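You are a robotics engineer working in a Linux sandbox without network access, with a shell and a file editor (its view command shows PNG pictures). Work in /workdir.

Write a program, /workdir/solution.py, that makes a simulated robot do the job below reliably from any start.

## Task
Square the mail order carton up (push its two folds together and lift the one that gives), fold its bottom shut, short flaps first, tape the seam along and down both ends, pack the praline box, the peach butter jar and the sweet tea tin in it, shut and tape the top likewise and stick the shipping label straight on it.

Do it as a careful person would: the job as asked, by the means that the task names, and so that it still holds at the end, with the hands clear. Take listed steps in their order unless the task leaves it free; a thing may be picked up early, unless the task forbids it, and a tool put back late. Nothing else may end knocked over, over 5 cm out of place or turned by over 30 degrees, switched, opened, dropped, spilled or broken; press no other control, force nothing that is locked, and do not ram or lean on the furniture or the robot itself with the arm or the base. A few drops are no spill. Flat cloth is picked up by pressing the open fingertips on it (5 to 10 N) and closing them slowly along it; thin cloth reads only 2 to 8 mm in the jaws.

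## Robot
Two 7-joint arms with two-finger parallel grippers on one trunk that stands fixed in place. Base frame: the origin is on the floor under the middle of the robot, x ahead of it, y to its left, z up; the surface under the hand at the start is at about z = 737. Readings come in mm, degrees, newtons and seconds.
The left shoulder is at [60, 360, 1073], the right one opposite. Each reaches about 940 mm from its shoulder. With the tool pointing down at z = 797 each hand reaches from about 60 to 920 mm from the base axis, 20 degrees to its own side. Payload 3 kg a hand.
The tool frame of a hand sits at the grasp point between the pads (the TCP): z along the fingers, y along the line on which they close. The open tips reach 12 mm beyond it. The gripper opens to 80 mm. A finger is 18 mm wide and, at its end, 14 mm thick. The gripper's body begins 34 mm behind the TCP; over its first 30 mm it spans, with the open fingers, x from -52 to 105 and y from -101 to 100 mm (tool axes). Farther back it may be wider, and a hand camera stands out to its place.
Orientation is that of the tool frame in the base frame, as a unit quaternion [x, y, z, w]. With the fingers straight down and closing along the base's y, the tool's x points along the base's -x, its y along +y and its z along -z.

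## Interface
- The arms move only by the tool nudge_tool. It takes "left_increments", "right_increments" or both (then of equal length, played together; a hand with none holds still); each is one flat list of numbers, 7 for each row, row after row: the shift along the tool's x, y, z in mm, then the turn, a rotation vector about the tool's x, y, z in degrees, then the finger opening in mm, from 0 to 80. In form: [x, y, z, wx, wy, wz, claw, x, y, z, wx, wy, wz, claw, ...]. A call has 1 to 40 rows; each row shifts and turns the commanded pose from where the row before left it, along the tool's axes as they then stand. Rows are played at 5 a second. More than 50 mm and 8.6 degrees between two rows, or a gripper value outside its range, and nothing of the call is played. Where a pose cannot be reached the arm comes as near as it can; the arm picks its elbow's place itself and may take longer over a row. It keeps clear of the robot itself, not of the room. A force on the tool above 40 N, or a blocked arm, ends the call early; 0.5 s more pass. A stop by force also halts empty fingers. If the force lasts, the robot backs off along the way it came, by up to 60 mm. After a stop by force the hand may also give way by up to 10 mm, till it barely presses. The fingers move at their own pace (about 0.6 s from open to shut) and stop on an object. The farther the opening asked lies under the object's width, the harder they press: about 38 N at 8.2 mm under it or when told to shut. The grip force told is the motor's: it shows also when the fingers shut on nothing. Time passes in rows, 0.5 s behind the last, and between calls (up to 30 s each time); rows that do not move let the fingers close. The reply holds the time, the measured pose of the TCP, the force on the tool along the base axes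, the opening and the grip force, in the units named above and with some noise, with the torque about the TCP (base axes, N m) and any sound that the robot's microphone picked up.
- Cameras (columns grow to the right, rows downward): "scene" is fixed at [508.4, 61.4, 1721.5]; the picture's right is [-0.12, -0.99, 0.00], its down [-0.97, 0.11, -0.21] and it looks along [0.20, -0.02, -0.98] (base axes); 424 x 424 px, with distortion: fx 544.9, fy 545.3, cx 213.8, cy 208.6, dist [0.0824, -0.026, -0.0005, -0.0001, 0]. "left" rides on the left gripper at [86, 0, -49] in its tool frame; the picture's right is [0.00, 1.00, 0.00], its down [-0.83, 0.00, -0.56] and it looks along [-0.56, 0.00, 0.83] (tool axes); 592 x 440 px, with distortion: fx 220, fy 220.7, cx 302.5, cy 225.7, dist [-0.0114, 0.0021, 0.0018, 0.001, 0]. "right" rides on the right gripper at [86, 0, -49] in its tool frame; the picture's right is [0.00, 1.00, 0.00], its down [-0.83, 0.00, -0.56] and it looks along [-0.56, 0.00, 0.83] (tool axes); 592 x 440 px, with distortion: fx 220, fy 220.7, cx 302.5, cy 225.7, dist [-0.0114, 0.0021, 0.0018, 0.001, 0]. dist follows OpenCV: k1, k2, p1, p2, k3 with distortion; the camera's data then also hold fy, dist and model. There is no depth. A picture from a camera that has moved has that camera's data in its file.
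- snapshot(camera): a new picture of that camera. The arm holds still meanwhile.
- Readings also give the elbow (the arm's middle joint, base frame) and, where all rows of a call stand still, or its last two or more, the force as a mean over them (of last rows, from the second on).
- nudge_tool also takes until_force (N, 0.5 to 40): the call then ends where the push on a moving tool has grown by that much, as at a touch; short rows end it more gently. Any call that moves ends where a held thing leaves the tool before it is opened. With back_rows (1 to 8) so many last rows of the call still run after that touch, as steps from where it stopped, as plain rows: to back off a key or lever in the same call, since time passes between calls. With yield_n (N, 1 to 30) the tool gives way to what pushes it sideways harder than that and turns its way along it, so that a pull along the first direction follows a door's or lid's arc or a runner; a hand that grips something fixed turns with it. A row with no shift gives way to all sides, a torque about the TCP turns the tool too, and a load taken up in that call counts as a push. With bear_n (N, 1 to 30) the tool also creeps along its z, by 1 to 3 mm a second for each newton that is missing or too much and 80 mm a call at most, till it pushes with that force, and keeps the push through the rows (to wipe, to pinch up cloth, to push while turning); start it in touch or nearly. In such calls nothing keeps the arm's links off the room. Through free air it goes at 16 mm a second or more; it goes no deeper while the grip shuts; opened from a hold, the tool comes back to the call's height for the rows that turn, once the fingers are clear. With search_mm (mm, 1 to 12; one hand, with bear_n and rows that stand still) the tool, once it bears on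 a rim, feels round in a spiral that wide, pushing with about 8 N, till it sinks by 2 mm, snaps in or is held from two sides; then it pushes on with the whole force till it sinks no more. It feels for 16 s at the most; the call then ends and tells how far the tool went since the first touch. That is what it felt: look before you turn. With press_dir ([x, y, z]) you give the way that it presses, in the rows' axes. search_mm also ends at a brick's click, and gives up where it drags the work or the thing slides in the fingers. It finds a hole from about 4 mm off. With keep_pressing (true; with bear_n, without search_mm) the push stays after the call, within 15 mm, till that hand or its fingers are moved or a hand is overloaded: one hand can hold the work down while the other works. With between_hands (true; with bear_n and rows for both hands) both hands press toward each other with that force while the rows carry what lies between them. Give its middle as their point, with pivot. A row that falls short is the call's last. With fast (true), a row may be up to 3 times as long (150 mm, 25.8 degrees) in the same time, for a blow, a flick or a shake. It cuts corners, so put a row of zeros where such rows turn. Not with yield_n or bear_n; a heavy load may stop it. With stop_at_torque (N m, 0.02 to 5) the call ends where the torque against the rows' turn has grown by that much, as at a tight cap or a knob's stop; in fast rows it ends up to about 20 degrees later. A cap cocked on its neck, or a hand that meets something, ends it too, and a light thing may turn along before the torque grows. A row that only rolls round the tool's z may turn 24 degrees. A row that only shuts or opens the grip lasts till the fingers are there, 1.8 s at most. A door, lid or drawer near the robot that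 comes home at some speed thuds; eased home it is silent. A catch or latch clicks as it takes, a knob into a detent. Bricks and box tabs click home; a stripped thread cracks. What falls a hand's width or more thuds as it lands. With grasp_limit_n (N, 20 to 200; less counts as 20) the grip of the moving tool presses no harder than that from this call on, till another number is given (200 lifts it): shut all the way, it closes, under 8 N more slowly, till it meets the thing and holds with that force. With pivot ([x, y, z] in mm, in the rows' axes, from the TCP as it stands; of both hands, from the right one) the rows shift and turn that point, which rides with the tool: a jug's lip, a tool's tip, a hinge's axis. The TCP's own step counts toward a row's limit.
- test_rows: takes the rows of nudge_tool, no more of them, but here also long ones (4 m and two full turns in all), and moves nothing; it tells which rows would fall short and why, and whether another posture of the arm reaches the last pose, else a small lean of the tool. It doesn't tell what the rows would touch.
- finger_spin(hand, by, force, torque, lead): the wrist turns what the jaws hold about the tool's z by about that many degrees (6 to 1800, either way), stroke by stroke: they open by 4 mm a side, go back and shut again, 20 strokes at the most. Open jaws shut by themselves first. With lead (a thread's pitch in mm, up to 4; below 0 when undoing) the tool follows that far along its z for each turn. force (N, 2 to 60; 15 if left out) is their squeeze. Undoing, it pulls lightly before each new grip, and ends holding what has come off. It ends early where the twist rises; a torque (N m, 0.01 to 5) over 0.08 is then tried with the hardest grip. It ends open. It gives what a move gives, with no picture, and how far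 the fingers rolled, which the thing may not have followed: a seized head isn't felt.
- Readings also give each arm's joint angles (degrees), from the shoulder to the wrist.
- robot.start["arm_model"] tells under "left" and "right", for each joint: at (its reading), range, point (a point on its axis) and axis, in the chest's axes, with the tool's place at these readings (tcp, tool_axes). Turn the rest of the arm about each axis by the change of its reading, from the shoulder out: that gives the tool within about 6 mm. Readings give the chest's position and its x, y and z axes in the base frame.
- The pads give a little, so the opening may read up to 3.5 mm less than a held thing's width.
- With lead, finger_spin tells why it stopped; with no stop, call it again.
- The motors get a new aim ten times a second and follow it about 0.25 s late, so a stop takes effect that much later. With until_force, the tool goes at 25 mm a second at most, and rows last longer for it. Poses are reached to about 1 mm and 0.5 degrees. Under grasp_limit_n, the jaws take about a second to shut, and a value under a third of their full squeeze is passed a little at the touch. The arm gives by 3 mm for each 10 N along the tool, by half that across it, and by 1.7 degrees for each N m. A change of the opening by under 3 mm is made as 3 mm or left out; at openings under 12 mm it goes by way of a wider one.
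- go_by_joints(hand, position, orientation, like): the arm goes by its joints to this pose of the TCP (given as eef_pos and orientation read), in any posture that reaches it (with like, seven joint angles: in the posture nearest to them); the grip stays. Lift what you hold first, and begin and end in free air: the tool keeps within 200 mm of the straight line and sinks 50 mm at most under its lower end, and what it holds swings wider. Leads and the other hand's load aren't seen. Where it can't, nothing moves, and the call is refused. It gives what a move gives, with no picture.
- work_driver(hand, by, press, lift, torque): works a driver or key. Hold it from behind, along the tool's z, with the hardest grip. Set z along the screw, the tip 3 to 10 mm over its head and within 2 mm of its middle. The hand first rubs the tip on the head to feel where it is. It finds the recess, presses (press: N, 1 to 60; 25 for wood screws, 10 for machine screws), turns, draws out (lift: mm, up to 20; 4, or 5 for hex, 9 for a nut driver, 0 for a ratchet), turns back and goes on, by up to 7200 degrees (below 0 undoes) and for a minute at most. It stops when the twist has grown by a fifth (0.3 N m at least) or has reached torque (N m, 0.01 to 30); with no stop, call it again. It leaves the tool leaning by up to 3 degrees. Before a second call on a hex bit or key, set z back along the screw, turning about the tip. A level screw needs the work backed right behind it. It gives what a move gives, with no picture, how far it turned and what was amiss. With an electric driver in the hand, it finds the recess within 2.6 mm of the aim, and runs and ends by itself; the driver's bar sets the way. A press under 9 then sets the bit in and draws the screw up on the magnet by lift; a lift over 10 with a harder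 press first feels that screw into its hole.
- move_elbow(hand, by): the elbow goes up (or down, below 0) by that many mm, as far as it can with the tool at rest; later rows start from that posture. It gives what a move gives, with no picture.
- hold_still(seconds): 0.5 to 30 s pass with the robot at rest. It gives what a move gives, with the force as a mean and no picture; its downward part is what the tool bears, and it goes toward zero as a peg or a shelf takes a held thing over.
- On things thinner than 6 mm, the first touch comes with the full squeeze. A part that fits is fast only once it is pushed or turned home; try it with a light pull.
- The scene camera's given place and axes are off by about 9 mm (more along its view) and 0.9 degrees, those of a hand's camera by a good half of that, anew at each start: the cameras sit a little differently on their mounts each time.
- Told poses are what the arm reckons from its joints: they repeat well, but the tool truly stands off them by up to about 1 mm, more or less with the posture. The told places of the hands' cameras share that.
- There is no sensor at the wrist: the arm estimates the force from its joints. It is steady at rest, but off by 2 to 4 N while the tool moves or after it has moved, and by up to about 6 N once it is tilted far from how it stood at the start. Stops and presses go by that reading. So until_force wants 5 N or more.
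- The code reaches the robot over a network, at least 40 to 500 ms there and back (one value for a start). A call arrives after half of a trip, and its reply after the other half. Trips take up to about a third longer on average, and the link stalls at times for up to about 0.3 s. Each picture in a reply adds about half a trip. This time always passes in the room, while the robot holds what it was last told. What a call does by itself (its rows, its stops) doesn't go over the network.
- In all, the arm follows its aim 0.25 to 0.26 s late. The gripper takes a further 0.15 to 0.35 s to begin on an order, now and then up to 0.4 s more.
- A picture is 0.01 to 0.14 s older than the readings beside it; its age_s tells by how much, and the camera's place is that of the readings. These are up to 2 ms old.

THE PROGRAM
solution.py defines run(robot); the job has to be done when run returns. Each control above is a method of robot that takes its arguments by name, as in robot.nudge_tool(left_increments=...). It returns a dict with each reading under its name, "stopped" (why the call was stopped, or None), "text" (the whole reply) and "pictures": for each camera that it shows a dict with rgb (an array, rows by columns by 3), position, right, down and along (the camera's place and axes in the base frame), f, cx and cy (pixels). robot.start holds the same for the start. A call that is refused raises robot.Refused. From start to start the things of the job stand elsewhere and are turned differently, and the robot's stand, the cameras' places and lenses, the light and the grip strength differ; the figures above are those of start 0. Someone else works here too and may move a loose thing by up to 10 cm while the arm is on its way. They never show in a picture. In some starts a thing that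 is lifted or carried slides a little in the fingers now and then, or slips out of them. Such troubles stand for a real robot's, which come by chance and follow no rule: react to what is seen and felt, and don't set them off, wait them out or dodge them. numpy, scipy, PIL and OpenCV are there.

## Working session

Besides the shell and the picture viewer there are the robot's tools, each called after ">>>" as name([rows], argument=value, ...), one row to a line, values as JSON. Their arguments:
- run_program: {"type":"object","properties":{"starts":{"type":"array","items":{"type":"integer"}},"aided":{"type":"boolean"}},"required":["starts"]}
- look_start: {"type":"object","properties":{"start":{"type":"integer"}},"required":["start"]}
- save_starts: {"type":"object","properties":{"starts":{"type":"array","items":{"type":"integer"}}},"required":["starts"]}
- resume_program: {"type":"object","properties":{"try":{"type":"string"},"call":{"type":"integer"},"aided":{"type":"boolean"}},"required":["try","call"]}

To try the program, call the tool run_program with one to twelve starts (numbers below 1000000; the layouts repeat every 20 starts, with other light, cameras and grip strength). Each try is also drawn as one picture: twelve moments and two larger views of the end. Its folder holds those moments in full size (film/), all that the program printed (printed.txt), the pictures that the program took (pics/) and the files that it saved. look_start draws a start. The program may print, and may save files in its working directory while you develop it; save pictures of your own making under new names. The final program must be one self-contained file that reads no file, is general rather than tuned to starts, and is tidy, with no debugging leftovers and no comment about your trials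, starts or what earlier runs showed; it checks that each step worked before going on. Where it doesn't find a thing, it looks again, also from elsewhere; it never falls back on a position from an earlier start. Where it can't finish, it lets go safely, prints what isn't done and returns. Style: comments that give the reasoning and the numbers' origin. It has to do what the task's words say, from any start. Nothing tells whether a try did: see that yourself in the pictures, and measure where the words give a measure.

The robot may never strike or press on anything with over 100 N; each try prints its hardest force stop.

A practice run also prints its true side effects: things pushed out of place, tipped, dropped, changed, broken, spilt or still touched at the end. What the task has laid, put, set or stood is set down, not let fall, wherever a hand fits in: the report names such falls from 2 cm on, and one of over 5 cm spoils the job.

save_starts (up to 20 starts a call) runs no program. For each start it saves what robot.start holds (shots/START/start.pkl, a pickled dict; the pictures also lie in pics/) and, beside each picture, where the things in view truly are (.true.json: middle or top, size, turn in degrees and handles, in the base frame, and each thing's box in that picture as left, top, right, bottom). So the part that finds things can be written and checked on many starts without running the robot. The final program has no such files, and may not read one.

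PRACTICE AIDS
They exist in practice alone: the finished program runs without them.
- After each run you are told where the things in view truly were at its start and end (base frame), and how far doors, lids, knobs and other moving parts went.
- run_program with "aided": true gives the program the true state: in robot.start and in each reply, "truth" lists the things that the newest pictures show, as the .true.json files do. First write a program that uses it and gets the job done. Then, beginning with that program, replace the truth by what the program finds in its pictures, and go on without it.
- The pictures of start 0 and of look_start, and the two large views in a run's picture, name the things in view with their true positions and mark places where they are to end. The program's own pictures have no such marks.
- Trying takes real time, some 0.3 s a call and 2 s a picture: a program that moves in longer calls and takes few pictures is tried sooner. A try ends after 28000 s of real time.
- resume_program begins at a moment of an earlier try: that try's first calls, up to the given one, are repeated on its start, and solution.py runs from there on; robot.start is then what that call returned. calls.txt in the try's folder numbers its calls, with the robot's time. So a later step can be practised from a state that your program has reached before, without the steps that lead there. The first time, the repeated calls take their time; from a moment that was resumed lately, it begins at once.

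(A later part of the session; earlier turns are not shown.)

```bash
cd /workdir && sed -n 1,560p prog/40_job.py
```

```text
# ======================================================================================
# The job
# ======================================================================================

TABLE_HEIGHT = 737                      # as told; the survey measures it
TABLE_CELLS = np.arange(0, 1500, 4.0), np.arange(-1500, 1500, 4.0)      # x and y of the table's map
GENTLE, FIRM, HARDEST = 20, 30, 200     # grip limits: the least there is, enough for a flap, and none

# The gun is held at the front end of its handle, near its centre of mass, or it would droop.
# Pitched by 15 degrees, the palm clears the roll.
GUN_GRIP = Pose(np.array([-33.0, -17.0, 23.0]), axes(slanting(heading(0), 15), heading(180)), 44)


def gun_at(place, x, z, dip):
    """The right hand's pose with the roller's axle at (x, z) over the place's x axis. The gun
    stands upright; its nose points away from the robot, dipped by that angle."""
    nose = place.ex * cos(dip) - UP * sin(dip)
    R = np.column_stack([nose, np.cross(-place.ey, nose), -place.ey])
    return Pose(place(x, 0, z) - R @ (ROLLER - GUN_GRIP.p), R @ GUN_GRIP.R)


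class Job:
    """What is known of the table, and the steps. A step that cannot confirm its result raises Trouble."""

    def __init__(self, robot):
        self.arms = Arms(robot)
        self.move = self.arms.move
        self.praline, self.jar, self.tin = self.goods = praline_box(), butter_jar(), tea_tin()
        self.toppled = {self.praline: praline_box(40, 50), self.jar: toppled_jar(), self.tin: toppled_tin()}
        self.gun, self.label = tape_gun(), label_on_feeder()
        self.on_table = [self.label, self.gun, *self.goods]
        self.table_z = TABLE_HEIGHT
        self.bare = None                # over TABLE_CELLS: where the survey saw bare table
        self.edge = None                # the table's front edge
        self.spot = None                # where the carton is worked on
        self.flat = self.tube = self.box = None     # the carton: flat, opened, standing
        self.gun_home = None            # where the gun belongs
        self.gun_astray = False         # whether it has been taken and not put back
        self.tape_laid = False          # whether a strip is on that has yet to be checked
        self.taken_from = {}            # for each hand, the pose at which it took what it carries

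    # ---------------------------------------------------------------------------------
    # Looking
    # ---------------------------------------------------------------------------------

    def survey(self):
        """Look at each half of the table from five sides, calibrate the cameras and find
        everything. If something does not show, look again from further left, then further right."""
        sides = (180, 25, 430), (205, 52, 340), (140, 35, 300), (45, 38, 290), (90, 15, 320)
        for shift in (0, 100, -100):
            halves = {LEFT: [665, shift + 180, TABLE_HEIGHT + 20], RIGHT: [665, shift - 300, TABLE_HEIGHT + 20]}
            views = []
            for side in sides:
                views += self.arms.look({hand: viewpoint(hand, halves[hand], *side) for hand in BOTH})
            mounts = calibrate(views, TABLE_HEIGHT)
            if mounts is None:
                continue
            self.arms.mounts = mounts
            # The feeder and the gun have the longest sharp outlines, so they tell the table's height.
            self.table_z = np.mean([thing.shape.find(views, TABLE_HEIGHT + 3, free_height=True)[0].origin[2]
                                    for thing in (self.label, self.gun)])
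            self.flat, flat_support = FLAT_CARTON.find(views, self.table_z)
            self.edge, edge_support = TABLE_EDGE.find(views, self.table_z)
            found = [self.locate(thing, views) for thing in self.on_table]
            if all(found) and flat_support > 0.25 and edge_support > 0.4:
                self.map_table(views)
                return
        raise Trouble("not everything could be found on the table")

    def map_table(self, views):
        """Goods may be set where two views show wood, and in the gaps (up to 23 cells, a good's
        length) that the goods themselves leave in it."""
        cells = table_grid(*TABLE_CELLS, self.table_z)
        bare = np.uint8(sum(view.sample(view.tint(wood), cells) for view in views) > 1.5)
        by_goods = np.any([np.linalg.norm(cells - good.place.origin, axis=2) < 100 for good in self.goods], axis=0)
        self.bare = bare | (cv2.morphologyEx(bare, cv2.MORPH_CLOSE, np.ones((23, 23))) & by_goods)

    def locate(self, thing, views, near=None):
        """Update a thing's place from these views. Gives the support, or 0 if they don't show it."""
        place, support = thing.shape.find(views, self.table_z, near)
        if support <= thing.least_support:
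            return 0
        if thing.place and thing in self.goods:
            # Of its like sides the same one stays ahead, so that a planned grasp holds good.
            period = {self.praline: 180, self.tin: 90, self.jar: 1e-3}[thing]
            place = Place(place.origin, thing.place.yaw + wrap(place.yaw - thing.place.yaw, period))
        thing.place = place
        return support

    def hand_beside(self, thing):
        return LEFT if thing.place.origin[1] > self.spot.origin[1] else RIGHT

    def see_again(self, thing, hand):
        """Look for a thing from where the hand is, and failing that from elsewhere."""
        if not self.locate(thing, self.arms.look({hand: []}), thing.place):
            self.seek(thing)

    def seek(self, thing, fallen=()):
        """Find a thing that is no longer where it was, from three sides and from further and
        further away. If it has been dropped, it is also sought from over the carton, in each of
        the stances that it may have fallen into; the best match among these is given."""
        hand = self.hand_beside(thing)
        last_seen = np.minimum(thing.place.origin, [700, np.inf, np.inf])       # keeps the viewpoints within reach
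        rounds = [(last_seen, 30, 400), (last_seen, 30, 500)]
        if fallen:
            self.park()
            rounds.append((self.spot.origin, 18, 400))
        for target, slant, distance in rounds:
            views = []
            for azimuth in (170, 130, 90):
                views += self.arms.look({hand: viewpoint(hand, target, azimuth, slant, distance)})
            supports = {stance: self.locate(stance, views) for stance in fallen or [thing]}
            if any(supports.values()):
                return max(supports, key=supports.get)
        raise Trouble(f"the {thing.name} cannot be found")

    def watching(self, hand, azimuth=105):
        """The pose from which a hand sees the whole carton; it is clear of every flap."""
        place, height = (self.box, self.box.hinge - 30) if self.box else (self.spot, 100)
        return viewpoint(hand, place(0, 0, height), azimuth, 42, 360)

    def parked(self, hand):
        """Where a hand leaves the room over the carton to the other one."""
        return self.watching(hand).moved(hand * 90 * self.spot.ey - 50 * self.spot.ex)

    def park(self):
        for hand in BOTH:
            self.travel(hand, self.parked(hand), 25)

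    def see_box(self, expected=None, holder=None, leeway=28):
        """Measure the carton's place and its flaps' angles, which should lie within the leeway
        of those expected. A hand that holds the carton looks from where it is. If the fit is
        poor, more views are added and the search widens: first in angle, then in place."""
        guess = self.box if expected is None else Carton(self.box, self.box.hinge, expected, self.box.corner)
        views = [self.arms.picture(holder)] if holder else []
        for azimuth, reach, swing, enough in ((105, 20, leeway, 0.28), (130, 48, 90, 0.28), (80, 120, leeway, 0.23)):
            views += self.arms.look({hand: self.watching(hand, azimuth) for hand in BOTH if hand != holder})
            box, support = guess.fitted(views, reach, swing)
            if support > enough:
                self.box = box
                return box
        raise Trouble("the carton cannot be made out")

    def see_tube(self, hands=BOTH):
        """Measure the lying carton's place and how far it is open, which shows at its near end."""
        views = []
        for azimuth in (135, 100):
            end = self.tube(-40, -20, 50)
            views += self.arms.look({hand: viewpoint(hand, end, azimuth, 48, 380) for hand in hands})
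            tube, support = self.tube.fitted(views)
            if support > 0.2:
                self.tube = tube
                return tube
        raise Trouble("the carton cannot be made out")

    # ---------------------------------------------------------------------------------
    # After a mishap
    # ---------------------------------------------------------------------------------

    def back_off(self):
        """Put back what is carried, let go of the rest and draw both hands out of the way."""
        for hand in (RIGHT, LEFT):      # the gun leaves while the left hand still pins the carton
            self.arms.resync()
            if hand in self.arms.held and hand in self.taken_from:
                origin = self.taken_from[hand]
                self.travel(hand, origin, 16)
                self.put_down(hand, origin)
            self.taken_from.pop(hand, None)
            self.arms.release(hand, min(80, self.arms.pose(hand).opening + 14))
            if self.arms.aim[hand].p[2] < self.table_z + 280:
                with contextlib.suppress(Unreachable):
                    self.move({hand: self.arms.aim[hand].backed(38)}, 10)       # out from between the flaps
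                self.move({hand: self.over(self.arms.aim[hand])}, 16)
        if self.spot:
            self.park()

    def recover(self):
        """Free the hands and see anew where the things are."""
        self.back_off()
        if not self.spot:
            return
        if self.box:
            self.see_box(leeway=90)
        elif self.tube:
            self.see_tube()
        for good in self.goods:
            if good in self.on_table:
                self.recover_good(good)
        if not self.tube:
            self.survey()
        self.clear_spot(margin=-4)

    def recover_good(self, good):
        """Find a good that may have fallen: into the carton, onto its foot or onto its side."""
        for _ in range(3):
            found = self.seek(good, [good, self.toppled[good]])
            good.place = found.place
            self.park()
            if self.box and self.box.hinge == UPRIGHT and self.box.contains(good.place):
                self.on_table.remove(good)
            elif good is self.praline:      # too long to be gripped by its ends, it is packed as it lies
                good.shape, good.width, found.shape, found.width = found.shape, found.width, good.shape, good.width
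            elif found is not good:
                self.stand_up(good)
                continue
            return
        raise Trouble(f"the {good.name} does not stay upright")

    def take_fallen(self, thing, hand, pose):
        """Grip a fallen thing where it has just been found. One close view would not tell its stance."""
        self.travel(hand, pose)
        if not self.close_on(thing, hand, pose, GENTLE):
            raise Trouble(f"the fallen {thing.name} cannot be gripped")

    def ways_to_stand_up(self, good, hand):
        """Pairs of poses, with the place where they leave the toppled jar or tin. It is gripped
        14 mm from its top, with the hand slanting over that end; after a quarter turn the hand
        slants the other way."""
        table = block((0, 900), (-1500, 1500), (-40, 0)).posed(self.edge.origin, self.edge.R)
        solids, places = self.obstacles(good) + [table], list(itertools.islice(self.free_places(good, []), 0, 120, 20))
        for slant, camera in itertools.product((45, 60, 30, 15), (180, 0)):
            R = axes(slanting(heading(180), slant), heading(camera))
            start = good.place.pose(Pose(np.array([19, 0, 25]), R, 68))
            for place, spun in itertools.product(places, (0, 90, -90, 180)):
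                end = place.shifted(0, 0, spun).pose(Pose(52 * UP, turn(heading(90), -90) @ R, 68))
                if min(ease(hand, start, solids), ease(hand, end, solids)) > 2:
                    yield start, end, place

    def stand_up(self, good):
        hand = self.hand_beside(good)
        for start, end, place in self.ways_to_stand_up(good, hand):
            swing = rolling_over(hand, start.raised(130).opened(0), end.raised(130).opened(0))
            if self.can_fetch(hand, start, [*swing, end]):
                self.take_fallen(good, hand, start)
                self.move({hand: swing}, 20, 6)
                self.put_down(hand, end)
                good.place = place
                return
        raise Trouble(f"the {good.name} cannot be stood up where it lies")

    # ---------------------------------------------------------------------------------
    # Picking things up
    # ---------------------------------------------------------------------------------

    def obstacles(self, but, for_packing=False):
        """The blocks that the hands must miss: now, or once the carton stands ready for packing."""
        solids = [solid for thing in self.on_table if thing is not but for solid in thing.solids()]
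        carton = Carton(self.box or self.spot, UPRIGHT, SPREAD) if for_packing else self.box or self.tube
        if carton:
            points = carton.local(carton.figure().points)
            solids.append(block(*zip(points.min(0), points.max(0))).posed(carton.origin, carton.R))
        return solids

    def grasps(self, good, for_packing):
        """Grasps in a good's own frame, by (offset from its middle, depth under its top, pitch).

        For packing it is held by its very top, since the palm is wider than the carton and
        stays above the rim. The low praline box only gets down to the floor when it is held
        off-centre and hangs at a slant. For setting aside, any grasp that finds room will do."""
        if good is self.praline:
            styles = [(-29, -1, 23)]
            if not for_packing:
                styles += itertools.product((0, -20, 20, -35, 35), (8, -5), (0, 20, -20))
        else:
            styles = [(0, 4, 0)] if for_packing else list(itertools.product([0], (8, 0), range(-42, 43, 14)))
        for yaw in range(0, 360, {self.praline: 180, self.tin: 90, self.jar: 30}[good]):
            x = heading(yaw)
            for offset, depth, pitch in styles:
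                yield Pose(offset * x + (good.size[2] - depth) * UP, axes(slanting(x, pitch), x), good.width + 15)

    def good_grasps(self, good, place, for_packing, margin=1.5):
        """The feasible (hand, grasp) pairs for a good at this place; the margin covers the error
        of that place. Roomy (up to 12 mm), upright, deep and central grasps come first."""
< truncated lines 276-316 >
...ight in (120, 35):
                self.move({hand: pose.raised(height)}, 20)
                found = self.locate(thing, self.arms.look({hand: []}), thing.place)
                planned, pose = pose, thing.place.pose(grasp)
                if not found or np.linalg.norm(pose.p - planned.p) > 8:
                    break
            else:
                if self.close_on(thing, hand, pose, force):
                    return hand, grasp
            self.move({hand: self.over(planned)}, 25)
            self.see_again(thing, hand)
        raise Trouble(f"the {thing.name} cannot be gripped")

    def close_on(self, thing, hand, pose, force):
        """Come down to the pose by feel and grip; tells whether the fingers have the thing."""
        blocked = self.move({hand: [pose.raised(30), pose]}, 5, until_force=TOUCH)
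        if not blocked and self.arms.grip(hand, force, thing.width - 6, thing.width + 6):
            self.taken_from[hand] = pose.opened(0)
            return True
        self.arms.release(hand, pose.opening)
        return False

    def put_down(self, hand, pose, leeway=np.inf):
        """Lower what the hand holds until it stands, and let go. That should be at this pose,
        but it may have slid down in the fingers, so the last 30 mm go by feel."""
        if self.arms.aim[hand].p[2] > pose.p[2] + 30:
            self.move({hand: pose.raised(30).opened(0)}, 15)
        self.move({hand: pose.raised(-1).opened(0)}, 4, until_force=TOUCH)
        if self.arms.pose(hand).p[2] > pose.p[2] + leeway:
            raise Trouble("something is in the way")
        self.arms.release(hand, self.arms.held[hand] + 14)      # as wide as there is room in the carton
        del self.taken_from[hand]
        self.move({hand: self.arms.aim[hand].raised(40)}, 10)

    def pinch_flap(self, hand):
        if not self.arms.grip(hand, FIRM, 1.5, 6):              # one layer of the 3.5 mm board
            raise Trouble(f"the flap is not in the {NAME[hand]} hand's fingers")

    # ---------------------------------------------------------------------------------
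    # Making room
    # ---------------------------------------------------------------------------------

    def make_room(self):
        """Choose where the carton is worked on, and set aside the goods that are in the way.

        The carton stands flush with the table's edge, where the arms best reach its far end,
        and between the robot's middle and its own first place. The feeder and the gun have to
        stay where they are, so the spot gives way to them."""
        fixed = np.vstack([solid.skin() for thing in (self.label, self.gun) for solid in thing.solids()])
        # What the turning carton, the palms beside it and their cameras sweep through.
        room = [block((-200, far), ys, (-500, 500))
                for far, ys in ((200, (-110, 110)), (115, (-290, 208)), (-10, (-370, 232)))]

        def drawback(spot):
            y = spot.origin[1]
            margins = (clearance(spot.local(fixed), room),
                       # The gun reaches the far wall even if the carton creeps by 22 mm.
                       reach_left(RIGHT, gun_at(spot, 130, 200, 86)) - 22,
                       # A seam over 6 degrees to the right of the line from the robot locks the left wrist.
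                       2 * (spot.yaw + 6 - 0.07 * y))
            detour = abs(y - 0.4 * self.flat.origin[1]) + 3 * abs(spot.yaw - self.edge.yaw)
            return detour - 5 * np.minimum(margins, 0).sum()

        spots = (self.edge.shifted(HALF_LENGTH + 3, y, yaw) for y in steps(-600, 600, 5) for yaw in range(0, -15, -2))
        self.spot = min(spots, key=drawback)
        self.clear_spot()

    def check_room(self):
        """See whether any goods have been moved, and if so into the hands' way."""
        goods = [good for good in self.goods if good in self.on_table]
        if not goods:
            return
        views = self.arms.look({hand: viewpoint(hand, self.spot(0, hand * 290, 30), 150, 22, 380) for hand in BOTH})
        for good in goods:
            if not self.locate(good, views, good.place):
                self.seek(good)
        self.clear_spot(margin=-4)      # so that mere scatter of the measurement moves nothing

    def clear_spot(self, margin=0):
        """Set aside each good that the coming steps would hit, or that could not be packed from
        where it is. What is swept: (frame, x range, y range, least height above the table)."""
        swept = [(self.spot, (-140, 200), (-130, 135), 0),      # the carton while it is turned
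                 (self.spot, (-145, 100), (-292, 212), 48),     # the palms beside it
                 (self.spot, (-66, -18), (-372, 234), 48),      # the cameras
                 (self.gun.place, (-85, 10), (-128, 94), 0)]    # the palm over the gun
        if not self.box:
            swept.append((self.spot, (-140, 115), (-280, 135), 0))      # the carton while it is squared
        if not self.tube:
            for fraction in np.linspace(0, 1, 4):
                place = self.flat.toward(self.spot.shifted(-17, -70), fraction)
                swept += [(place, (-122, 122), (-172, 172), 0),         # the flat carton on its way to the spot
                          (place, (-55, 5), (-200, 200), 0),            # the fingers at its folds
                          (place, (-130, 80), (-200, 200), 48)]         # and the palms over them
        zones = [block(xs, ys, (lowest or -100, 500)).posed(place.origin, place.R) for place, xs, ys, lowest in swept]
        for good in (self.tin, self.jar, self.praline):         # tall ones first: they keep the palm off low ones
            if good in self.on_table and not (good.gap(zones) > margin
                                              and self.good_grasps(good, good.place, True, 5 + margin / 2)):
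                self.set_aside(good, zones)

    def on_bare_table(self, good, place):
        """Whether a good would stand on bare table there, with 12 mm to spare all round."""
        length, width, _ = good.size / 2 + 12
        foot = place.origin + patch(-length, length, -width, width, 0) @ place.R.T
        bare = self.bare[TABLE_CELLS[1].searchsorted(foot[:, 1]), TABLE_CELLS[0].searchsorted(foot[:, 0])]
        return bare.mean() > 0.97 and self.edge.local(foot)[:, 0].min() > 0

    def free_places(self, good, zones):
        """Places on bare table from which a good can be packed later, the nearest first. An open
        finger needs 22 mm beside it, and the carton may end up 12 mm off the spot."""
        others = self.obstacles(good)
        places = [Place(self.spot(x, y, 0), good.place.yaw + spun)
                  for x in steps(-65, 160, 15) for y in steps(-600, 600, 15) for spun in (0, 30, -30, 60, -60)]
        for place in sorted(places, key=lambda p: p.distance(good.place) + abs(p.yaw - good.place.yaw)):
            if (clearance(place.origin[None], zones + others) > 25 and self.on_bare_table(good, place)
                    and good.gap(zones, place) > 5 and good.gap(others, place) > 22
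                    and self.good_grasps(good, place, True, 12)):
                yield place

    def pushes(self, good):
        """Ways (first pose, shift) to push a good square on one of its sides to where it can be
        gripped, the shortest first. With the fingertips 26 mm above the table the goods slide
        rather than tip. The fingers come down 6 mm from it, and may lean to miss its neighbours."""
        hand, solids, place = self.hand_beside(good), self.obstacles(good), good.place
        for distance, side in itertools.product(range(30, 160, 20), range(4)):
            way = heading(place.yaw + 90 * side)
            goal = Place(place.origin + distance * way, place.yaw)
            if not (self.on_bare_table(good, goal) and self.good_grasps(good, goal, False, 5)
                    and all(good.gap(solids, place.toward(goal, f)) > 0 for f in (0.5, 1))):
                continue
            for spun, lean, tilt in itertools.product((0, 180, 90, 270), (0, 15, 30), (0, 15, -15)):
                R = turn(way, tilt) @ turn(np.cross(UP, way), lean) @ axes(-UP, turn(UP, spun) @ way)
                inside = tip_at(place(0, 0, 26), R, 0 if spun % 180 else 20)
                fingers = hand_points(inside)[len(HAND_BODY):] - place.origin
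                front = (fingers[fingers[:, 2] < good.size[2]] @ way).max()
                start = inside.moved(-(good.size[side % 2] / 2 + front + 6) * way)
                body = start.p + HAND_BODY @ R.T
                if (clearance(body, good.solids()) > 3 and body[:, 2].min() > self.table_z + 10
                        and all(ease(hand, start.moved(f * distance * way), solids) > 2 for f in (0, 0.5, 1))):
                    yield start, (distance + 6) * way

    def push_free(self, good):
        """Push a good that is hemmed in out from between its neighbours, if that can be done."""
        hand = self.hand_beside(good)
        for start, shift in self.pushes(good):
            if self.can_fetch(hand, start, [start.moved(shift)]):
                self.travel(hand, start)
                self.move({hand: start.raised(50)}, 20)
                self.move({hand: [start, start.moved(shift)]}, 5, until_force=TOUCH + 2)    # 2 N slide it
                self.move({hand: self.over(self.arms.aim[hand])}, 15)
                self.arms.release(hand, 80)
                good.place = Place(good.place.origin + shift, good.place.yaw)
                self.see_again(good, hand)
                return

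    def set_aside(self, good, zones):
        """Carry a good to the nearest place outside the zones, and see that it stands there."""
        goal, solids = None, self.obstacles(good)
        if not self.good_grasps(good, good.place, False):
            self.push_free(good)

        def choose():
            nonlocal goal
            # The blocks are about 2 mm larger than the hand and the things; at a pinch that is used up.
            grasps = self.good_grasps(good, good.place, False) or self.good_grasps(good, good.place, False, -2)
            for goal in self.free_places(good, zones) if grasps else ():
                for hand, grasp in grasps:
                    start, end = good.place.pose(grasp), goal.pose(grasp)
                    if ease(hand, end, solids) > 2 and self.can_fetch(hand, start, [end]):
                        return hand, grasp
            raise Trouble(f"the {good.name} cannot be got out of the way")

        hand, grasp = self.take(good, choose, GENTLE)
        start, end = good.place.pose(grasp).opened(0), goal.pose(grasp).opened(0)
        # It is carried just above the table, unless it has to pass over things (75 mm tall at most).
        way = [good.place.toward(goal, f) for f in steps(0.1, 1, 0.1)]
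        swept = np.vstack([np.vstack([good.solids(at)[0].skin(), hand_points(at.pose(grasp))]) for at in way])
        lift = 20 if clearance(swept + 15 * UP, solids) > 4 else 95
        self.move({hand: [start.raised(lift), end.raised(lift), end.raised(12)]}, 20, 5)
        self.put_down(hand, end)
        good.place = goal
        self.move({hand: end.raised(120).opened(grasp.opening)})
        self.see_again(good, hand)
        self.travel(hand, self.parked(hand))

    # ---------------------------------------------------------------------------------
    # Squaring the carton up
    # ---------------------------------------------------------------------------------

    @staticmethod
    def at_folds(poses, lean=5):
        """Paths for both hands that hold the tube by its folds, from (place, angle, squeeze).

        The left fold is at the end of the 200 mm wall that lies on the table; the right one
        swings on the 140 mm wall about its other end. The fingers are 24 mm apart, which keeps
        the carton from turning, and the right ones turn with the rising wall."""
        left, right = [], []
        for place, angle, squeeze in poses:
            left.append(tip_at(place(-25, 100 - squeeze, 3.5), leaning(place, LEFT, lean), 24, -1))
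            right.append(tip_at(place(-25, squeeze - 100 - 140 * cos(angle), 3 + 140 * sin(angle)),
                                leaning(place, RIGHT, np.interp(angle, [20, 52], [lean, -10])), 24, -1))
        return {LEFT: left, RIGHT: right}

    def open_carton(self):
        """Draw the flat carton to the table's edge, so that its lower flap sticks out 32 mm and can
        be pinched later. Then push the two folds together and lift the right one.

        Fingers that lean over the carton (-20) keep it flat, and the hands clear of its
        neighbours; fingers that lean away from it open it."""
        flat, goal = self.flat, self.spot.shifted(-17, 0)
        place = flat.shifted(0, 70)     # the middle of the long wall underneath
        apart = {hand: path[0] for hand, path in self.at_folds([(place, FLAT, -10)], -20).items()}
        above = {hand: pose.raised(140) for hand, pose in apart.items()}
        if flat.distance(FLAT_CARTON.find(self.arms.look(above), self.table_z, flat)[0]) > 8:
            self.survey()               # two views can take the table's edge for the carton's
            if flat.distance(self.flat) > 8:
                raise Trouble("the flat carton has been moved")
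            self.move(above)
        self.move({hand: pose.raised(12) for hand, pose in apart.items()}, 16)
        self.arms.settle(BOTH)
        self.move(apart, 5)
        if max(self.arms.lag(hand)[2] for hand in BOTH) > 5:
            raise Trouble("the fingers do not get down beside the flat carton")
        self.move(self.at_folds([(place, FLAT, 5)], -20), 4)
        self.move(self.at_folds([(place.toward(goal, f), FLAT, 5) for f in steps(0, 1, 0.1)], -20), 8)
        self.move(self.at_folds([(goal, FLAT, -4)], -20), 4)
        self.move(self.at_folds([(goal, FLAT, -4)]), spin=5)
        self.lift_fold(goal)
        # The creases spring back to about 24 degrees; the hand eases the fold down before it lets go.
        self.move(self.at_folds([(goal, a, (a - 28) / 6) for a in steps(52, 28, 3.4)]))
        self.move(self.at_folds([(goal, 28, -12)]), 3)
        self.move({hand: self.arms.aim[hand].moved(hand * 10 * goal.ey + 160 * UP) for hand in BOTH})
        self.tube = Tube(goal, 24)
        if self.see_tube().angle < 14:  # too low for a fingertip under the fold
            self.tube = None
            raise Trouble("the carton did not open")

    def lift_fold(self, place):
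        """Lead the right fold up its arc; the squeeze falls from 22 N to 7 N as the tube opens.
        At 31 degrees the hands lag by 16 mm together, or by 28 mm if the carton has come up
        flat. Then it is laid back and squeezed harder."""
        def arc(angles):
            return self.at_folds([(place, a, np.interp(a, [15, 27, 39, 50], [squeeze, 9, 6, 4])) for a in angles])

        for squeeze in (12, 15, 18):
            self.move(arc([FLAT]), 3)
```

```bash
cd /workdir && sed -n 272,322p prog/40_job.py; echo ......; sed -n 895,1060p prog/40_job.py
```

```text
    def good_grasps(self, good, place, for_packing, margin=1.5):
        """The feasible (hand, grasp) pairs for a good at this place; the margin covers the error
        of that place. Roomy (up to 12 mm), upright, deep and central grasps come first."""
        solids, rated = self.obstacles(good, for_packing), []
        for hand, grasp in itertools.product(BOTH, self.grasps(good, for_packing)):
            across_carton = hand * self.spot.local(place.origin)[1] < -160
            if not across_carton and (room := ease(hand, place.pose(grasp), solids)) > margin:
                merit = min(room, 12) - 4 * grasp.R[2, 2] - 0.3 * grasp.p[2] - 0.05 * np.linalg.norm(grasp.p[:2])
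                rated.append((merit, hand, grasp))
        return [(hand, grasp) for _, hand, grasp in sorted(rated, key=lambda r: -r[0])]

    def over(self, pose):
        """The pose at travelling height, at least 60 mm above the carton as it now lies or stands."""
        return pose.raised(max(0, self.table_z + (300 if self.box else 220) - pose.p[2]))

    def travel(self, hand, pose, step=36):
        """Bring a hand over a pose. If its wrist would lock on the way, it goes by the joints,
        and 100 mm higher, because such a move may sink by 50 mm and swings the load."""
        way = rolling_over(hand, self.over(self.arms.aim[hand]), self.over(pose))
        if not self.arms.reaches(hand, way):
            with contextlib.suppress(Unreachable):
                self.move({hand: way[0].raised(100)}, step)
            goal = way[-1].raised(100)
            try:
                self.arms.go_by_joints(hand, goal, ELBOW_UP)
            except self.arms.robot.Refused:     # from a cramped posture: first get there anyhow, then turn
                self.arms.go_by_joints(hand, goal._replace(R=way[0].R))
                self.arms.go_by_joints(hand, goal, ELBOW_UP)
            way = way[-1]
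        self.move({hand: way}, step, 6 if hand in self.arms.held else 8)

    def can_fetch(self, hand, pose, onward):
        way = rolling_over(hand, self.over(self.arms.aim[hand]), self.over(pose))
        return self.arms.reaches(hand, [*way, pose, *onward])

    def take(self, thing, choose, force):
        """Grip a thing; choose() gives the hand and the grasp for it where it now is. Someone may
        move it while the hand is on its way, so it is looked at twice on the way down. A shift
        by more than the open fingers' play of 8 mm calls for a new choice."""
        for _ in range(6):
            hand, grasp = choose()
            pose = thing.place.pose(grasp)
            self.travel(hand, pose)
            for height in (120, 35):
                self.move({hand: pose.raised(height)}, 20)
                found = self.locate(thing, self.arms.look({hand: []}), thing.place)
                planned, pose = pose, thing.place.pose(grasp)
                if not found or np.linalg.norm(pose.p - planned.p) > 8:
                    break
            else:
......
            if gun.roll == 0 and gun.place.distance(home) < 25 and abs(wrap(gun.place.yaw - home.yaw)) < 15:
                self.gun.place, self.gun_astray = gun.place, False
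                self.see_box()
                return
            self.bring_gun_home(gun)
        raise Trouble("the tape gun cannot be laid back in its place")

    def way_home(self, gun):
        """The pose at which the fallen gun can be gripped, and those that lay it in its place."""
        solids = self.obstacles(self.gun)
        for grasp, laying in gun.handlings():
            start, (*way, end) = gun.place.pose(grasp), map(self.gun_home.pose, laying)
            # If a good stands under the palm, the handle's end is let go that much higher.
            ends = [pose for pose in map(end.raised, steps(0, 60, 4)) if ease(RIGHT, pose, solids) > 2]
            if ends and ease(RIGHT, start, solids + gun.solids()) > 2 and self.can_fetch(RIGHT, start, []):
                return start, [*way, ends[0]]
        raise Trouble("the tape gun has fallen where the hand cannot get at it")

    def bring_gun_home(self, gun):
        start, way = self.way_home(gun)
        self.take_fallen(gun, RIGHT, start)
        if len(way) == 1:               # carried level, it must not swing down
            self.arms.grip(RIGHT, HARDEST, 0, 80)
        lifted = self.arms.aim[RIGHT].raised(340)                           # clear of the table even if it hangs
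        self.move({RIGHT: lifted}, 10)
        self.move({RIGHT: lifted._replace(p=self.over(way[0]).p)}, 20)      # away from the carton before it turns
        self.travel(RIGHT, way[0], 20)
        self.move({RIGHT: [*way[:-1], way[-1].raised(20)]}, 10, 5)
        self.put_down(RIGHT, way[-1])
        self.move({RIGHT: self.over(way[0]).opened(80)})

    def roller_at(self, x, z, dip):
        """The right hand's pose with the roller's axle at x along the seam and z above the carton's top."""
        return gun_at(self.box, x, self.box.top + z, dip)

    def touch_wall(self, side, z, dip):
        """Bring the roller (12 mm in radius) up to the far (1) or the near wall (-1) until the
        tape is heard to rip off the roll, as it does where it takes hold. Gives the axle's x."""
        for gap in range(18, -4, -2):
            self.move({RIGHT: self.roller_at(side * (END + gap), z, dip)}, 3)
            if "rip" in self.arms.heard:
                break
        return side * (END + gap)

    def lay_tape(self):
        """Roll the tape up the far wall, along the seam and down the near wall, and cut it. Its
        ends come out about 60 mm long. The roller keeps 4 mm off the carton's corners, where it
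        would catch on the flaps' edges; the taut tape wraps them by itself."""
        box, gun = self.box, self.roller_at
        self.move({RIGHT: [gun(END + 25, 30, 86), gun(END + 24, -52, 86)]}, 10)
        unloaded = max(0, self.arms.lag(RIGHT)[2])      # a long carry may end some mm off its aim
        far = self.touch_wall(1, -52, 86)
        # Sideways the gun gives about 1.4 mm a newton, so it is led well into the wall.
        self.move({RIGHT: [gun(far - 3, -50, 86), gun(far - 5, -42, 85), gun(far - 6, -5, 81)]}, 3)
        self.move({RIGHT: [gun(far + 6, -2, 86), gun(far + 8, 8, 88), gun(END + 8, 16, 90), gun(END - 8, 16, 94)]}, 3)
        self.arms.press(RIGHT, gun(END - 8, 11, 94), unloaded + 3)
        self.move({RIGHT: self.arms.aim[RIGHT].moved(-18 * box.ex)}, 5)
        if self.arms.pose(RIGHT).opening > self.arms.held[RIGHT] + 5:       # the handle levers the fingers open
            raise Trouble("the tape gun has caught on the carton")
        rolling = self.arms.aim[RIGHT].raised(self.arms.lag(RIGHT)[2] - unloaded - 4)       # 7 N
        self.pin_beside_seam()
        self.move({RIGHT: [rolling, rolling.moved(-176 * box.ex)]}, 5)
        round_corner = [gun(-END - 16 * sin(a), 16 * cos(a), 94 - 0.95 * a) for a in steps(0, 90, 15)]
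        self.move({RIGHT: [*round_corner, gun(-END - 20, -15, 6)]}, 10, 4)
        near = self.touch_wall(-1, -15, 6)
        self.move({RIGHT: [gun(near + 2, -25, 6), gun(near + 2, -54, 6)]}, 4)
        self.move({RIGHT: gun(near - 5, -54, 6)}, 3)
        # Raising the handle swings the blade, 26 mm from the roller's axle, against the tape until
        # that snaps. The axle backs away meanwhile, so that the blade stays off the board.
        for dip, gap in ((40, 3), (50, 3), (55, 3), (60, 2), (64, 1), (68, -1), (70, -3)):
            self.move({RIGHT: gun(near - gap - max(0, 26 * cos(116 - dip) - 12), -54, dip)}, 40, 2)
            if "snap" in self.arms.heard:
                break
        self.tape_laid = True
        self.move({RIGHT: gun(-END - 50, -58, dip)}, 4)
        self.move({RIGHT: gun(-END - 50, 60, dip)}, 20)
        # The gun leaves forward as well as aside: straight aside, the wrist would crowd the shoulder.
        self.move({RIGHT: gun(-20, 80, dip).moved(-250 * box.ey), LEFT: self.beside_seam().raised(120)})

    def beside_seam(self):
        """The left hand on the left long flap, leaning out of the gun's way."""
        return tip_at(self.box(-20, 58, self.box.top), leaning(self.box, LEFT, 35), 80, 1)

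    def pin_beside_seam(self):
        """Once the roller keeps the flaps down, the left hand leaves the seam and pins the carton
        at its side (16 N) against the tape's pull."""
        box, astride, beside = self.box, self.arms.aim[LEFT], self.beside_seam()
        halfway = Pose(box(-70, 130, box.top + 70), axes(box.R @ [0.4, -0.5, -1], box.ey), 80)
        away = [astride.moved(box.R @ shift) for shift in ([0, 0, 12], [-30, 0, 45], [-60, 120, 70])]
        self.move({LEFT: [*away, halfway, beside.raised(40), beside.raised(8)]})
        self.arms.press(LEFT, beside, 9)

    def check_tape(self):
        """One camera looks back at the far wall, the other at the near one; both see the seam."""
        box, hand = self.box, self.nearer_hand()
        beyond = Pose(box(160, hand * 15, box.top + 50), axes(slanting(box.ex, 25), heading(box.yaw + hand * 25)), 80)
        views = self.arms.look({hand: [self.watching(hand), beyond.raised(60), beyond], -hand: self.parked(-hand)})
        self.move({hand: [beyond.raised(60), self.parked(hand)]})
        views += self.arms.look({-hand: viewpoint(-hand, box(-60, 0, box.top), 150, 45, 260)})
        self.move({-hand: self.watching(-hand)})
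        self.tape_laid = False
        bare = [part for part, support in box.tape_support(views).items() if support < 0.45]
        if bare:
            raise Trouble(f"no tape shows on the {' and the '.join(bare)}")

    # ---------------------------------------------------------------------------------
    # Turning the carton over and packing it
    # ---------------------------------------------------------------------------------

    def turn_over(self):
        """Turn the carton over between the fingertips of both hands, pressed on its long walls.

        The wrists have to stay above the table, so it goes in two quarter turns, with a new hold
        while it rests on its end wall. The heights along the way keep its lowest corner off the
        table, and the hands travel along x so that it ends up where it stood."""
        self.check_room()
        box = self.see_box(SHUT)

        def hold(way, gap, step):
            """way: (x, z, angle) of the point between the hands; gap: from the tips to the walls."""
            paths = {hand: [] for hand in BOTH}
            for (x, z, angle), hand in itertools.product(way, BOTH):
                tilt = 13 * cos(angle)      # lifts the wrists; from 17 degrees on the pads lose their hold
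                R = turn(box.ey, angle) @ turn(box.ex, hand * tilt) @ axes(-hand * box.ey, -UP)
                y = hand * (HALF_WIDTH + SKIN + gap + FINGER_HALF * abs(sin(tilt)))
                paths[hand].append(tip_at(box(x, y, z), R, 40))
            self.move(paths, step)

        def carry(way, step):
            hold(way, -7, step)             # a squeeze of 13 N
            if (self.arms.lag(LEFT) - self.arms.lag(RIGHT)) @ box.ey < 6:
                raise Trouble("the carton is not between the hands")

        self.move({hand: Pose(box(-60, hand * 130, 240), leaning(box, hand, 45), 40) for hand in BOTH})
        hold([(-60, 190, 0)], 25, 40)
        hold([(-60, 152, 0)], 12, 40)       # 20 mm from the taped bottom, which stiffens the walls
        carry([(-60, 152, 0)], 3)
        carry([(-60, 190, 0)], 12)
        carry([(a - 60, 190 + min(1.1 * a, 47), a) for a in steps(0, 75, 15)], 20)
        carry([(32, 220, 90), (32, 175, 90)], 15)
        carry([(32, 164, 90)], 3)           # the hold is END + 60 from the wall it now rests on
        hold([(32, 164, 90), (-35, 146, 90)], 6, 10)
        carry([(-35, 146, 90)], 3)
        carry([(-35, 178, 90)] + [(0.8 * a - 107, 190, a) for a in steps(105, 180, 15)] + [(37, 103, 180)], 20)
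        carry([(37, 91, 180)], 3)           # the second hold is 91 mm from the bottom
        hold([(37, 91, 180)], 10, 5)
        self.move({hand: [Pose(box(0, hand * 130, 150), axes(-UP - 3 * hand * box.ey, UP), 30),
                          Pose(box(0, hand * 150, 260), axes(-UP - 0.7 * hand * box.ey, -box.ex))] for hand in BOTH})
        self.box = Carton(box, UPRIGHT)

    def packing_pose(self, good, hand):
        """The praline box goes lengthwise into the far half: with the palm at the rim it stands
        on its lower edge, and settles as it is let go. The jar and the tin go side by side into
        the near half, also set down on an edge, tilted by 13 degrees to lift the palm over the
        near flap."""
        box = self.box
        if good is self.praline:
            # Near the end of the arm's reach the wrist leans back, which gains 4 mm a degree.
            lean = np.clip((20 - reach_left(hand, Pose(box(36, 0, 68), axes(-UP, -box.ex)))) / 4, 0, 8)
            return Pose(box(36 - lean, 0, 68 + lean), axes(slanting(box.ex, lean), -box.ex))
        side = LEFT if good is self.tin else RIGHT
        height = FLOOR + (good.size[2] - 4) * cos(13) + 26 * sin(13)
        return Pose(box(-43, side * 33, height), axes(slanting(-box.ex, 13), hand * box.ey))

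    def pack_good(self, good):
        def carrying(hand, grasp):
```

```bash
cd /workdir && cat prog/20_arms.py; cat prog/90_run.py
```

```text
# ======================================================================================
# The arms
# ======================================================================================

SHOULDER = np.array([60, 360, 1073])    # the left one
TIP = 12                                # the fingertips reach this far beyond the TCP
FINGER_HALF = 8.75                      # half a finger's width at its tip
CAMERA = np.array([86.0, 0.0, -49.0])   # a hand camera's place in its tool frame ...
CAMERA_SLANT = 34.2                     # ... and the angle between its view and the fingers
TOUCH = 10                              # a force that is safely above the error of the reading

# Two postures (the left arm's first six joints). Fingers that point forward would line up with
# the forearm under a high elbow, where the wrist locks; they need the elbow out at the side.
ELBOW_UP = (0, 20, 0, 100, 0, 60)
ELBOW_OUT = (-45, 80, 88, 120, -78, 80)

# The hand's body in the tool frame: palm, its wider back, wrist, plug, camera and its bracket.
HAND_BODY = np.vstack([part.skin() for part in (
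    block((-21, 21), (-101, 101), (-34, -55)), block((-31, 31), (-101, 101), (-55, -110)),
    block((-48, 48), (-48, 48), (-110, -200)), block((-52, -28), (-18, 18), (-48, -88)),
    block((72, 108), (-20, 20), (-44, -80)), block((28, 72), (-15, 15), (-60, -100)))])


@functools.cache
def finger_points(opening):
    """Points in the two fingers, which thicken from their tips to the palm, in the tool frame."""
    return np.array([(x * (FINGER_HALF + back / 26), side * (opening / 2 + y * (14 + 0.26 * back)), TIP - back)
                     for back in range(47) for side in BOTH for x in steps(-1, 1, 0.5) for y in steps(0, 1, 0.25)])


def hand_points(pose):
    return pose.p + np.vstack([HAND_BODY, finger_points(pose.opening)]) @ pose.R.T


def reach_left(hand, pose):
    """How far the arm is from being stretched. By the arm model the wrist's centre lies 210 mm
    behind the TCP and 88 mm off the tool's axis, and 719 mm from the shoulder at most."""
    arm, z = pose.backed(210).p - SHOULDER * [1, hand, 1], pose.R[:, 2]
    return 719 - np.linalg.norm(arm - 88 * unit(arm - z * (arm @ z)))


def wrist_roll(hand, pose):
    """About how far the last joint is from the middle of its range (163 degrees either way),
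    where the camera points outward and back."""
    arm = pose.backed(210).p - SHOULDER * [1, hand, 1]
    return wrap(hand * np.degrees(np.arctan2(pose.R[1, 0], pose.R[0, 0]) - np.arctan2(arm[1], arm[0])) - 125)


def ease(hand, pose, solids):
    """The least margin of a pose: clear of the solids, and within reach and the wrist's range.
    The last two are rough estimates and count half."""
    margin = min(reach_left(hand, pose), 163 - abs(wrist_roll(hand, pose))) / 2
    return min(margin, clearance(hand_points(pose), solids)) if margin > 0 else margin


def rolling_over(hand, start, end):
    """A path on which the wrist rolls within its range, even if the other way round is shorter."""
    middle = start.toward(end, 0.5)
    astray = (wrist_roll(hand, start) + wrist_roll(hand, end)) / 2 - wrist_roll(hand, middle)
    return [start, middle._replace(R=turn(UP, hand * astray) @ middle.R), end]


def tip_at(point, R, opening=0, edge=0):
    """The pose that brings the fingertips to a point: their middle (edge 0), their edge on the
    camera's side (1) or their other edge (-1)."""
    return Pose(point - R @ [edge * FINGER_HALF, 0, TIP], R, opening)


def leaning(place, hand, lean, pitch=0, camera=1):
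    """Fingers down, the wrist leaning to the hand's own side (lean) and toward the robot
    (pitch); the camera is on the outer side (1) or on the inner one (-1)."""
    side = hand * place.ey
    return turn(place.ey, -pitch) @ axes(slanting(-side, lean), camera * side)


def viewpoint(hand, target, azimuth, slant, distance):
    """The pose from which the hand's camera looks at the target. The azimuth of the camera runs
    from straight ahead (0) over the hand's own side to the robot (180); slant is off vertical."""
    out, tilt = heading(hand * azimuth), slant - CAMERA_SLANT
    R = axes(slanting(-out, tilt), out)
    return Pose(target + distance * (UP * cos(slant) + out * sin(slant)) - R @ CAMERA, R, 80)


class Arms:
    """Moves the hands through absolute poses, and keeps the newest readings."""

    def __init__(self, robot):
        self.robot, self.reply = robot, robot.start
        self.aim = {hand: self.pose(hand).opened(80) for hand in BOTH}     # the commanded poses
        self.mounts = {hand: np.zeros(6) for hand in BOTH}
        self.held = {}                  # the width of what each hand holds
        self.heard = ""                 # the sounds since the last move began

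    def read(self, hand, reading):
        return np.array(self.reply[f"{NAME[hand]}_{reading}"], float)

    def pose(self, hand):
        return Pose(self.read(hand, "eef_pos"), Rotation.from_quat(self.read(hand, "orientation")).as_matrix(),
                    float(self.read(hand, "grip_width")))

    def lag(self, hand):
        """How far a hand is pushed off its aim: about 1 mm for 1.8 N, and far steadier than the
        force reading."""
        return self.pose(hand).p - self.aim[hand].p

    def call(self, control, **arguments):
        """Make a call. Fingers that have closed to a third of what they held have lost it."""
        self.reply = getattr(self.robot, control)(**arguments)
        self.heard += str(self.reply.get("heard") or "")
        for hand, width in list(self.held.items()):
            lost = f"({NAME[hand]} hand): the held thing left" in str(self.reply["stopped"])
            if lost or self.pose(hand).opening < width / 3 - 0.5:
                del self.held[hand]
                self.resync()
                raise Trouble(f"it has slipped out of the {NAME[hand]} hand")

    def resync(self, hands=BOTH):
        """Count further moves from where the hands really are."""
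        self.aim = self.aim | {hand: self.pose(hand).opened(self.aim[hand].opening) for hand in hands}

    def waypoints(self, paths, step, spin):
        """Cut the hands' paths into rows of at most step mm and spin degrees, played in step."""
        paths = {hand: [path] if isinstance(path, Pose) else path for hand, path in paths.items()}
        ways = {hand: [self.aim[hand]] for hand in paths}
        for i in range(max(map(len, paths.values()))):
            legs = {hand: (ways[hand][-1], path[min(i, len(path) - 1)]) for hand, path in paths.items()}
            longest = max(max(np.linalg.norm(b.p - a.p) / step, np.linalg.norm(a.turn_to(b)) / spin)
                          for a, b in legs.values())
            n = int(longest - 1e-6) + 1
            for hand, (a, b) in legs.items():
                ways[hand] += [a.toward(b, (k + 1) / n) for k in range(n)]
        return {hand: way[1:] for hand, way in ways.items()}

    def rows(self, ways):
        """The arguments of nudge_tool that lead the hands through these poses."""
        return {f"{NAME[hand]}_increments": [float(v) for a, b in itertools.pairwise([self.aim[hand]] + way)
                                             for v in (*((b.p - a.p) @ a.R), *a.turn_to(b), b.opening)]
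                for hand, way in ways.items()}

    def move(self, paths, step=25, spin=8, **options):
        """Lead each hand through its pose or list of poses, by at most step mm and spin degrees
        a row (0.2 s). With until_force, tell whether something was touched."""
        ways, self.heard = self.waypoints(paths, step, spin), ""
        while left_over := max(map(len, ways.values())):
            played = min(left_over, 40)         # the most that one call takes
            rows = self.rows({hand: way[:played] for hand, way in ways.items()})
            aim = self.aim = self.aim | {hand: way[played - 1] for hand, way in ways.items()}
            self.call("nudge_tool", **rows, **options)
            if stopped := self.reply["stopped"]:
                self.resync()                   # a stop drops the commands of both hands
                if "left the tool" not in stopped:
                    if "until_force" in options:
                        return True
                    raise Trouble(stopped)
                # Shut fingers that come off a flap count as having lost it; the move goes on.
                played = max(0, int(re.search(r"\d+", stopped)[0]) - 2)
                ways = {hand: [aim[hand]] * left_over for hand in BOTH} | ways
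            for hand in ways:
                if any(key.startswith(f"{NAME[hand]} hand out of reach") for key in self.reply):
                    self.resync([hand])
                    raise Unreachable(f"the {NAME[hand]} hand cannot get there")
            ways = {hand: way[played:] for hand, way in ways.items()}
        return False

    def reaches(self, hand, path):
        answer = self.robot.test_rows(**self.rows(self.waypoints({hand: path}, 1000, 90)))
        return not any("fall short" in key for key in answer)

    def grip(self, hand, force, least, most):
        """Shut the fingers; tells whether they stop on something of the expected width."""
        self.move({hand: [self.aim[hand].opened(0)] * 3}, grasp_limit_n=force)
        if least < self.pose(hand).opening < most:
            self.held[hand] = self.pose(hand).opening
        return hand in self.held

    def release(self, hand, opening):
        self.held.pop(hand, None)
        self.move({hand: [self.aim[hand].opened(opening)] * 3})

    def press(self, hand, touching, depth):
        """Bear down on what lies about at this pose, so that the arm gives by depth."""
        self.move({hand: touching.raised(-depth / 2)}, 3)
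        self.move({hand: self.aim[hand].raised(self.lag(hand)[2] - depth)}, 3)

    def wait(self, seconds):
        self.call("hold_still", seconds=seconds)

    def settle(self, hands):
        """Let free hands come to rest, so that pictures are sharp and aims are true."""
        self.wait(0.5)
        self.resync(hands)

    def go_by_joints(self, hand, pose, posture=None):
        goal = {"position": pose.p.tolist(), "orientation": Rotation.from_matrix(pose.R).as_quat().tolist()}
        if posture:
            goal["like"] = np.r_[np.multiply(posture, 3 * [hand, 1]), self.read(hand, "joint angles")[6]].tolist()
        self.call("go_by_joints", hand=NAME[hand], **goal)
        self.resync([hand])

    def set_posture(self, hand, posture):
        """The elbow wanders off over many moves until joints meet their limits. Bring it back
        to this posture, if that can be done; the hand has to be in free air."""
        joints = hand * self.read(hand, "joint angles")
        if abs(joints[2] - posture[2]) > 25 or abs(joints[4] - posture[4]) > 110:
            with contextlib.suppress(self.robot.Refused):
                self.go_by_joints(hand, self.aim[hand], posture)

    def picture(self, hand):
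        picture = self.robot.snapshot(camera=NAME[hand])["pictures"][NAME[hand]]
        return View(picture, hand, self.pose(hand), self.mounts[hand])

    def look(self, paths):
        """Bring free hands to their viewpoints and take a picture with each."""
        if any(paths.values()):
            self.move(paths, 36, 8.4)
            for hand in paths:
                self.set_posture(hand, ELBOW_UP)
        self.settle(paths)
        return [self.picture(hand) for hand in paths]


# ======================================================================================
# The run
# ======================================================================================

STEPS = (("find the things", Job.survey),
         ("make room for the carton", Job.make_room),
         ("open the carton", Job.open_carton),
         ("square it up", Job.square_carton),
         ("stand it up", Job.stand_carton_up),
         ("see it stand bottom up", Job.see_box),
         ("fold the short bottom flaps", Job.fold_short_bottom_flaps),
         ("fold the long bottom flaps", Job.fold_long_bottom_flaps),
         ("tape the bottom", Job.tape),
         ("have the tape gun out of the way", Job.retrieve_gun),
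         ("turn the carton over", Job.turn_over),
         ("see it stand upright", Job.see_box),
         ("spread the top flaps", Job.spread_top),
         ("pack the goods", Job.pack),
         ("fold the short top flaps", Job.fold_short_top_flaps),
         ("fold the long top flaps", Job.fold_long_top_flaps),
         ("tape the top", Job.tape),
         ("stick the label on", Job.stick_label),
         ("see the label sit straight", Job.check_label),
         ("leave the tape gun in its place", Job.retrieve_gun))
ATTEMPTS = 4                            # for each step: chance mishaps hardly come four times in a row


def attempt(job, task, step):
    """Do a step; after a mishap, take stock and do it again. Tells whether it got done."""
    for count in range(ATTEMPTS):
        try:
            if count:
                job.recover()
            step(job)
            return True
        except Exception as mishap:     # a refused call or a useless picture counts like any Trouble
            print(f"Trying to {task}: {mishap}.")
    return False


def run(robot):
    job = Job(robot)
    for index, (task, step) in enumerate(STEPS):
        if not attempt(job, task, step):
            print("Not done:", "; ".join(task for task, _ in STEPS[index:]))
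            try:
                job.back_off()
            except (Trouble, robot.Refused) as mishap:
                print(f"The hands could not be drawn clear: {mishap}.")
            return
    print("The parcel is packed, taped and labelled.")
```

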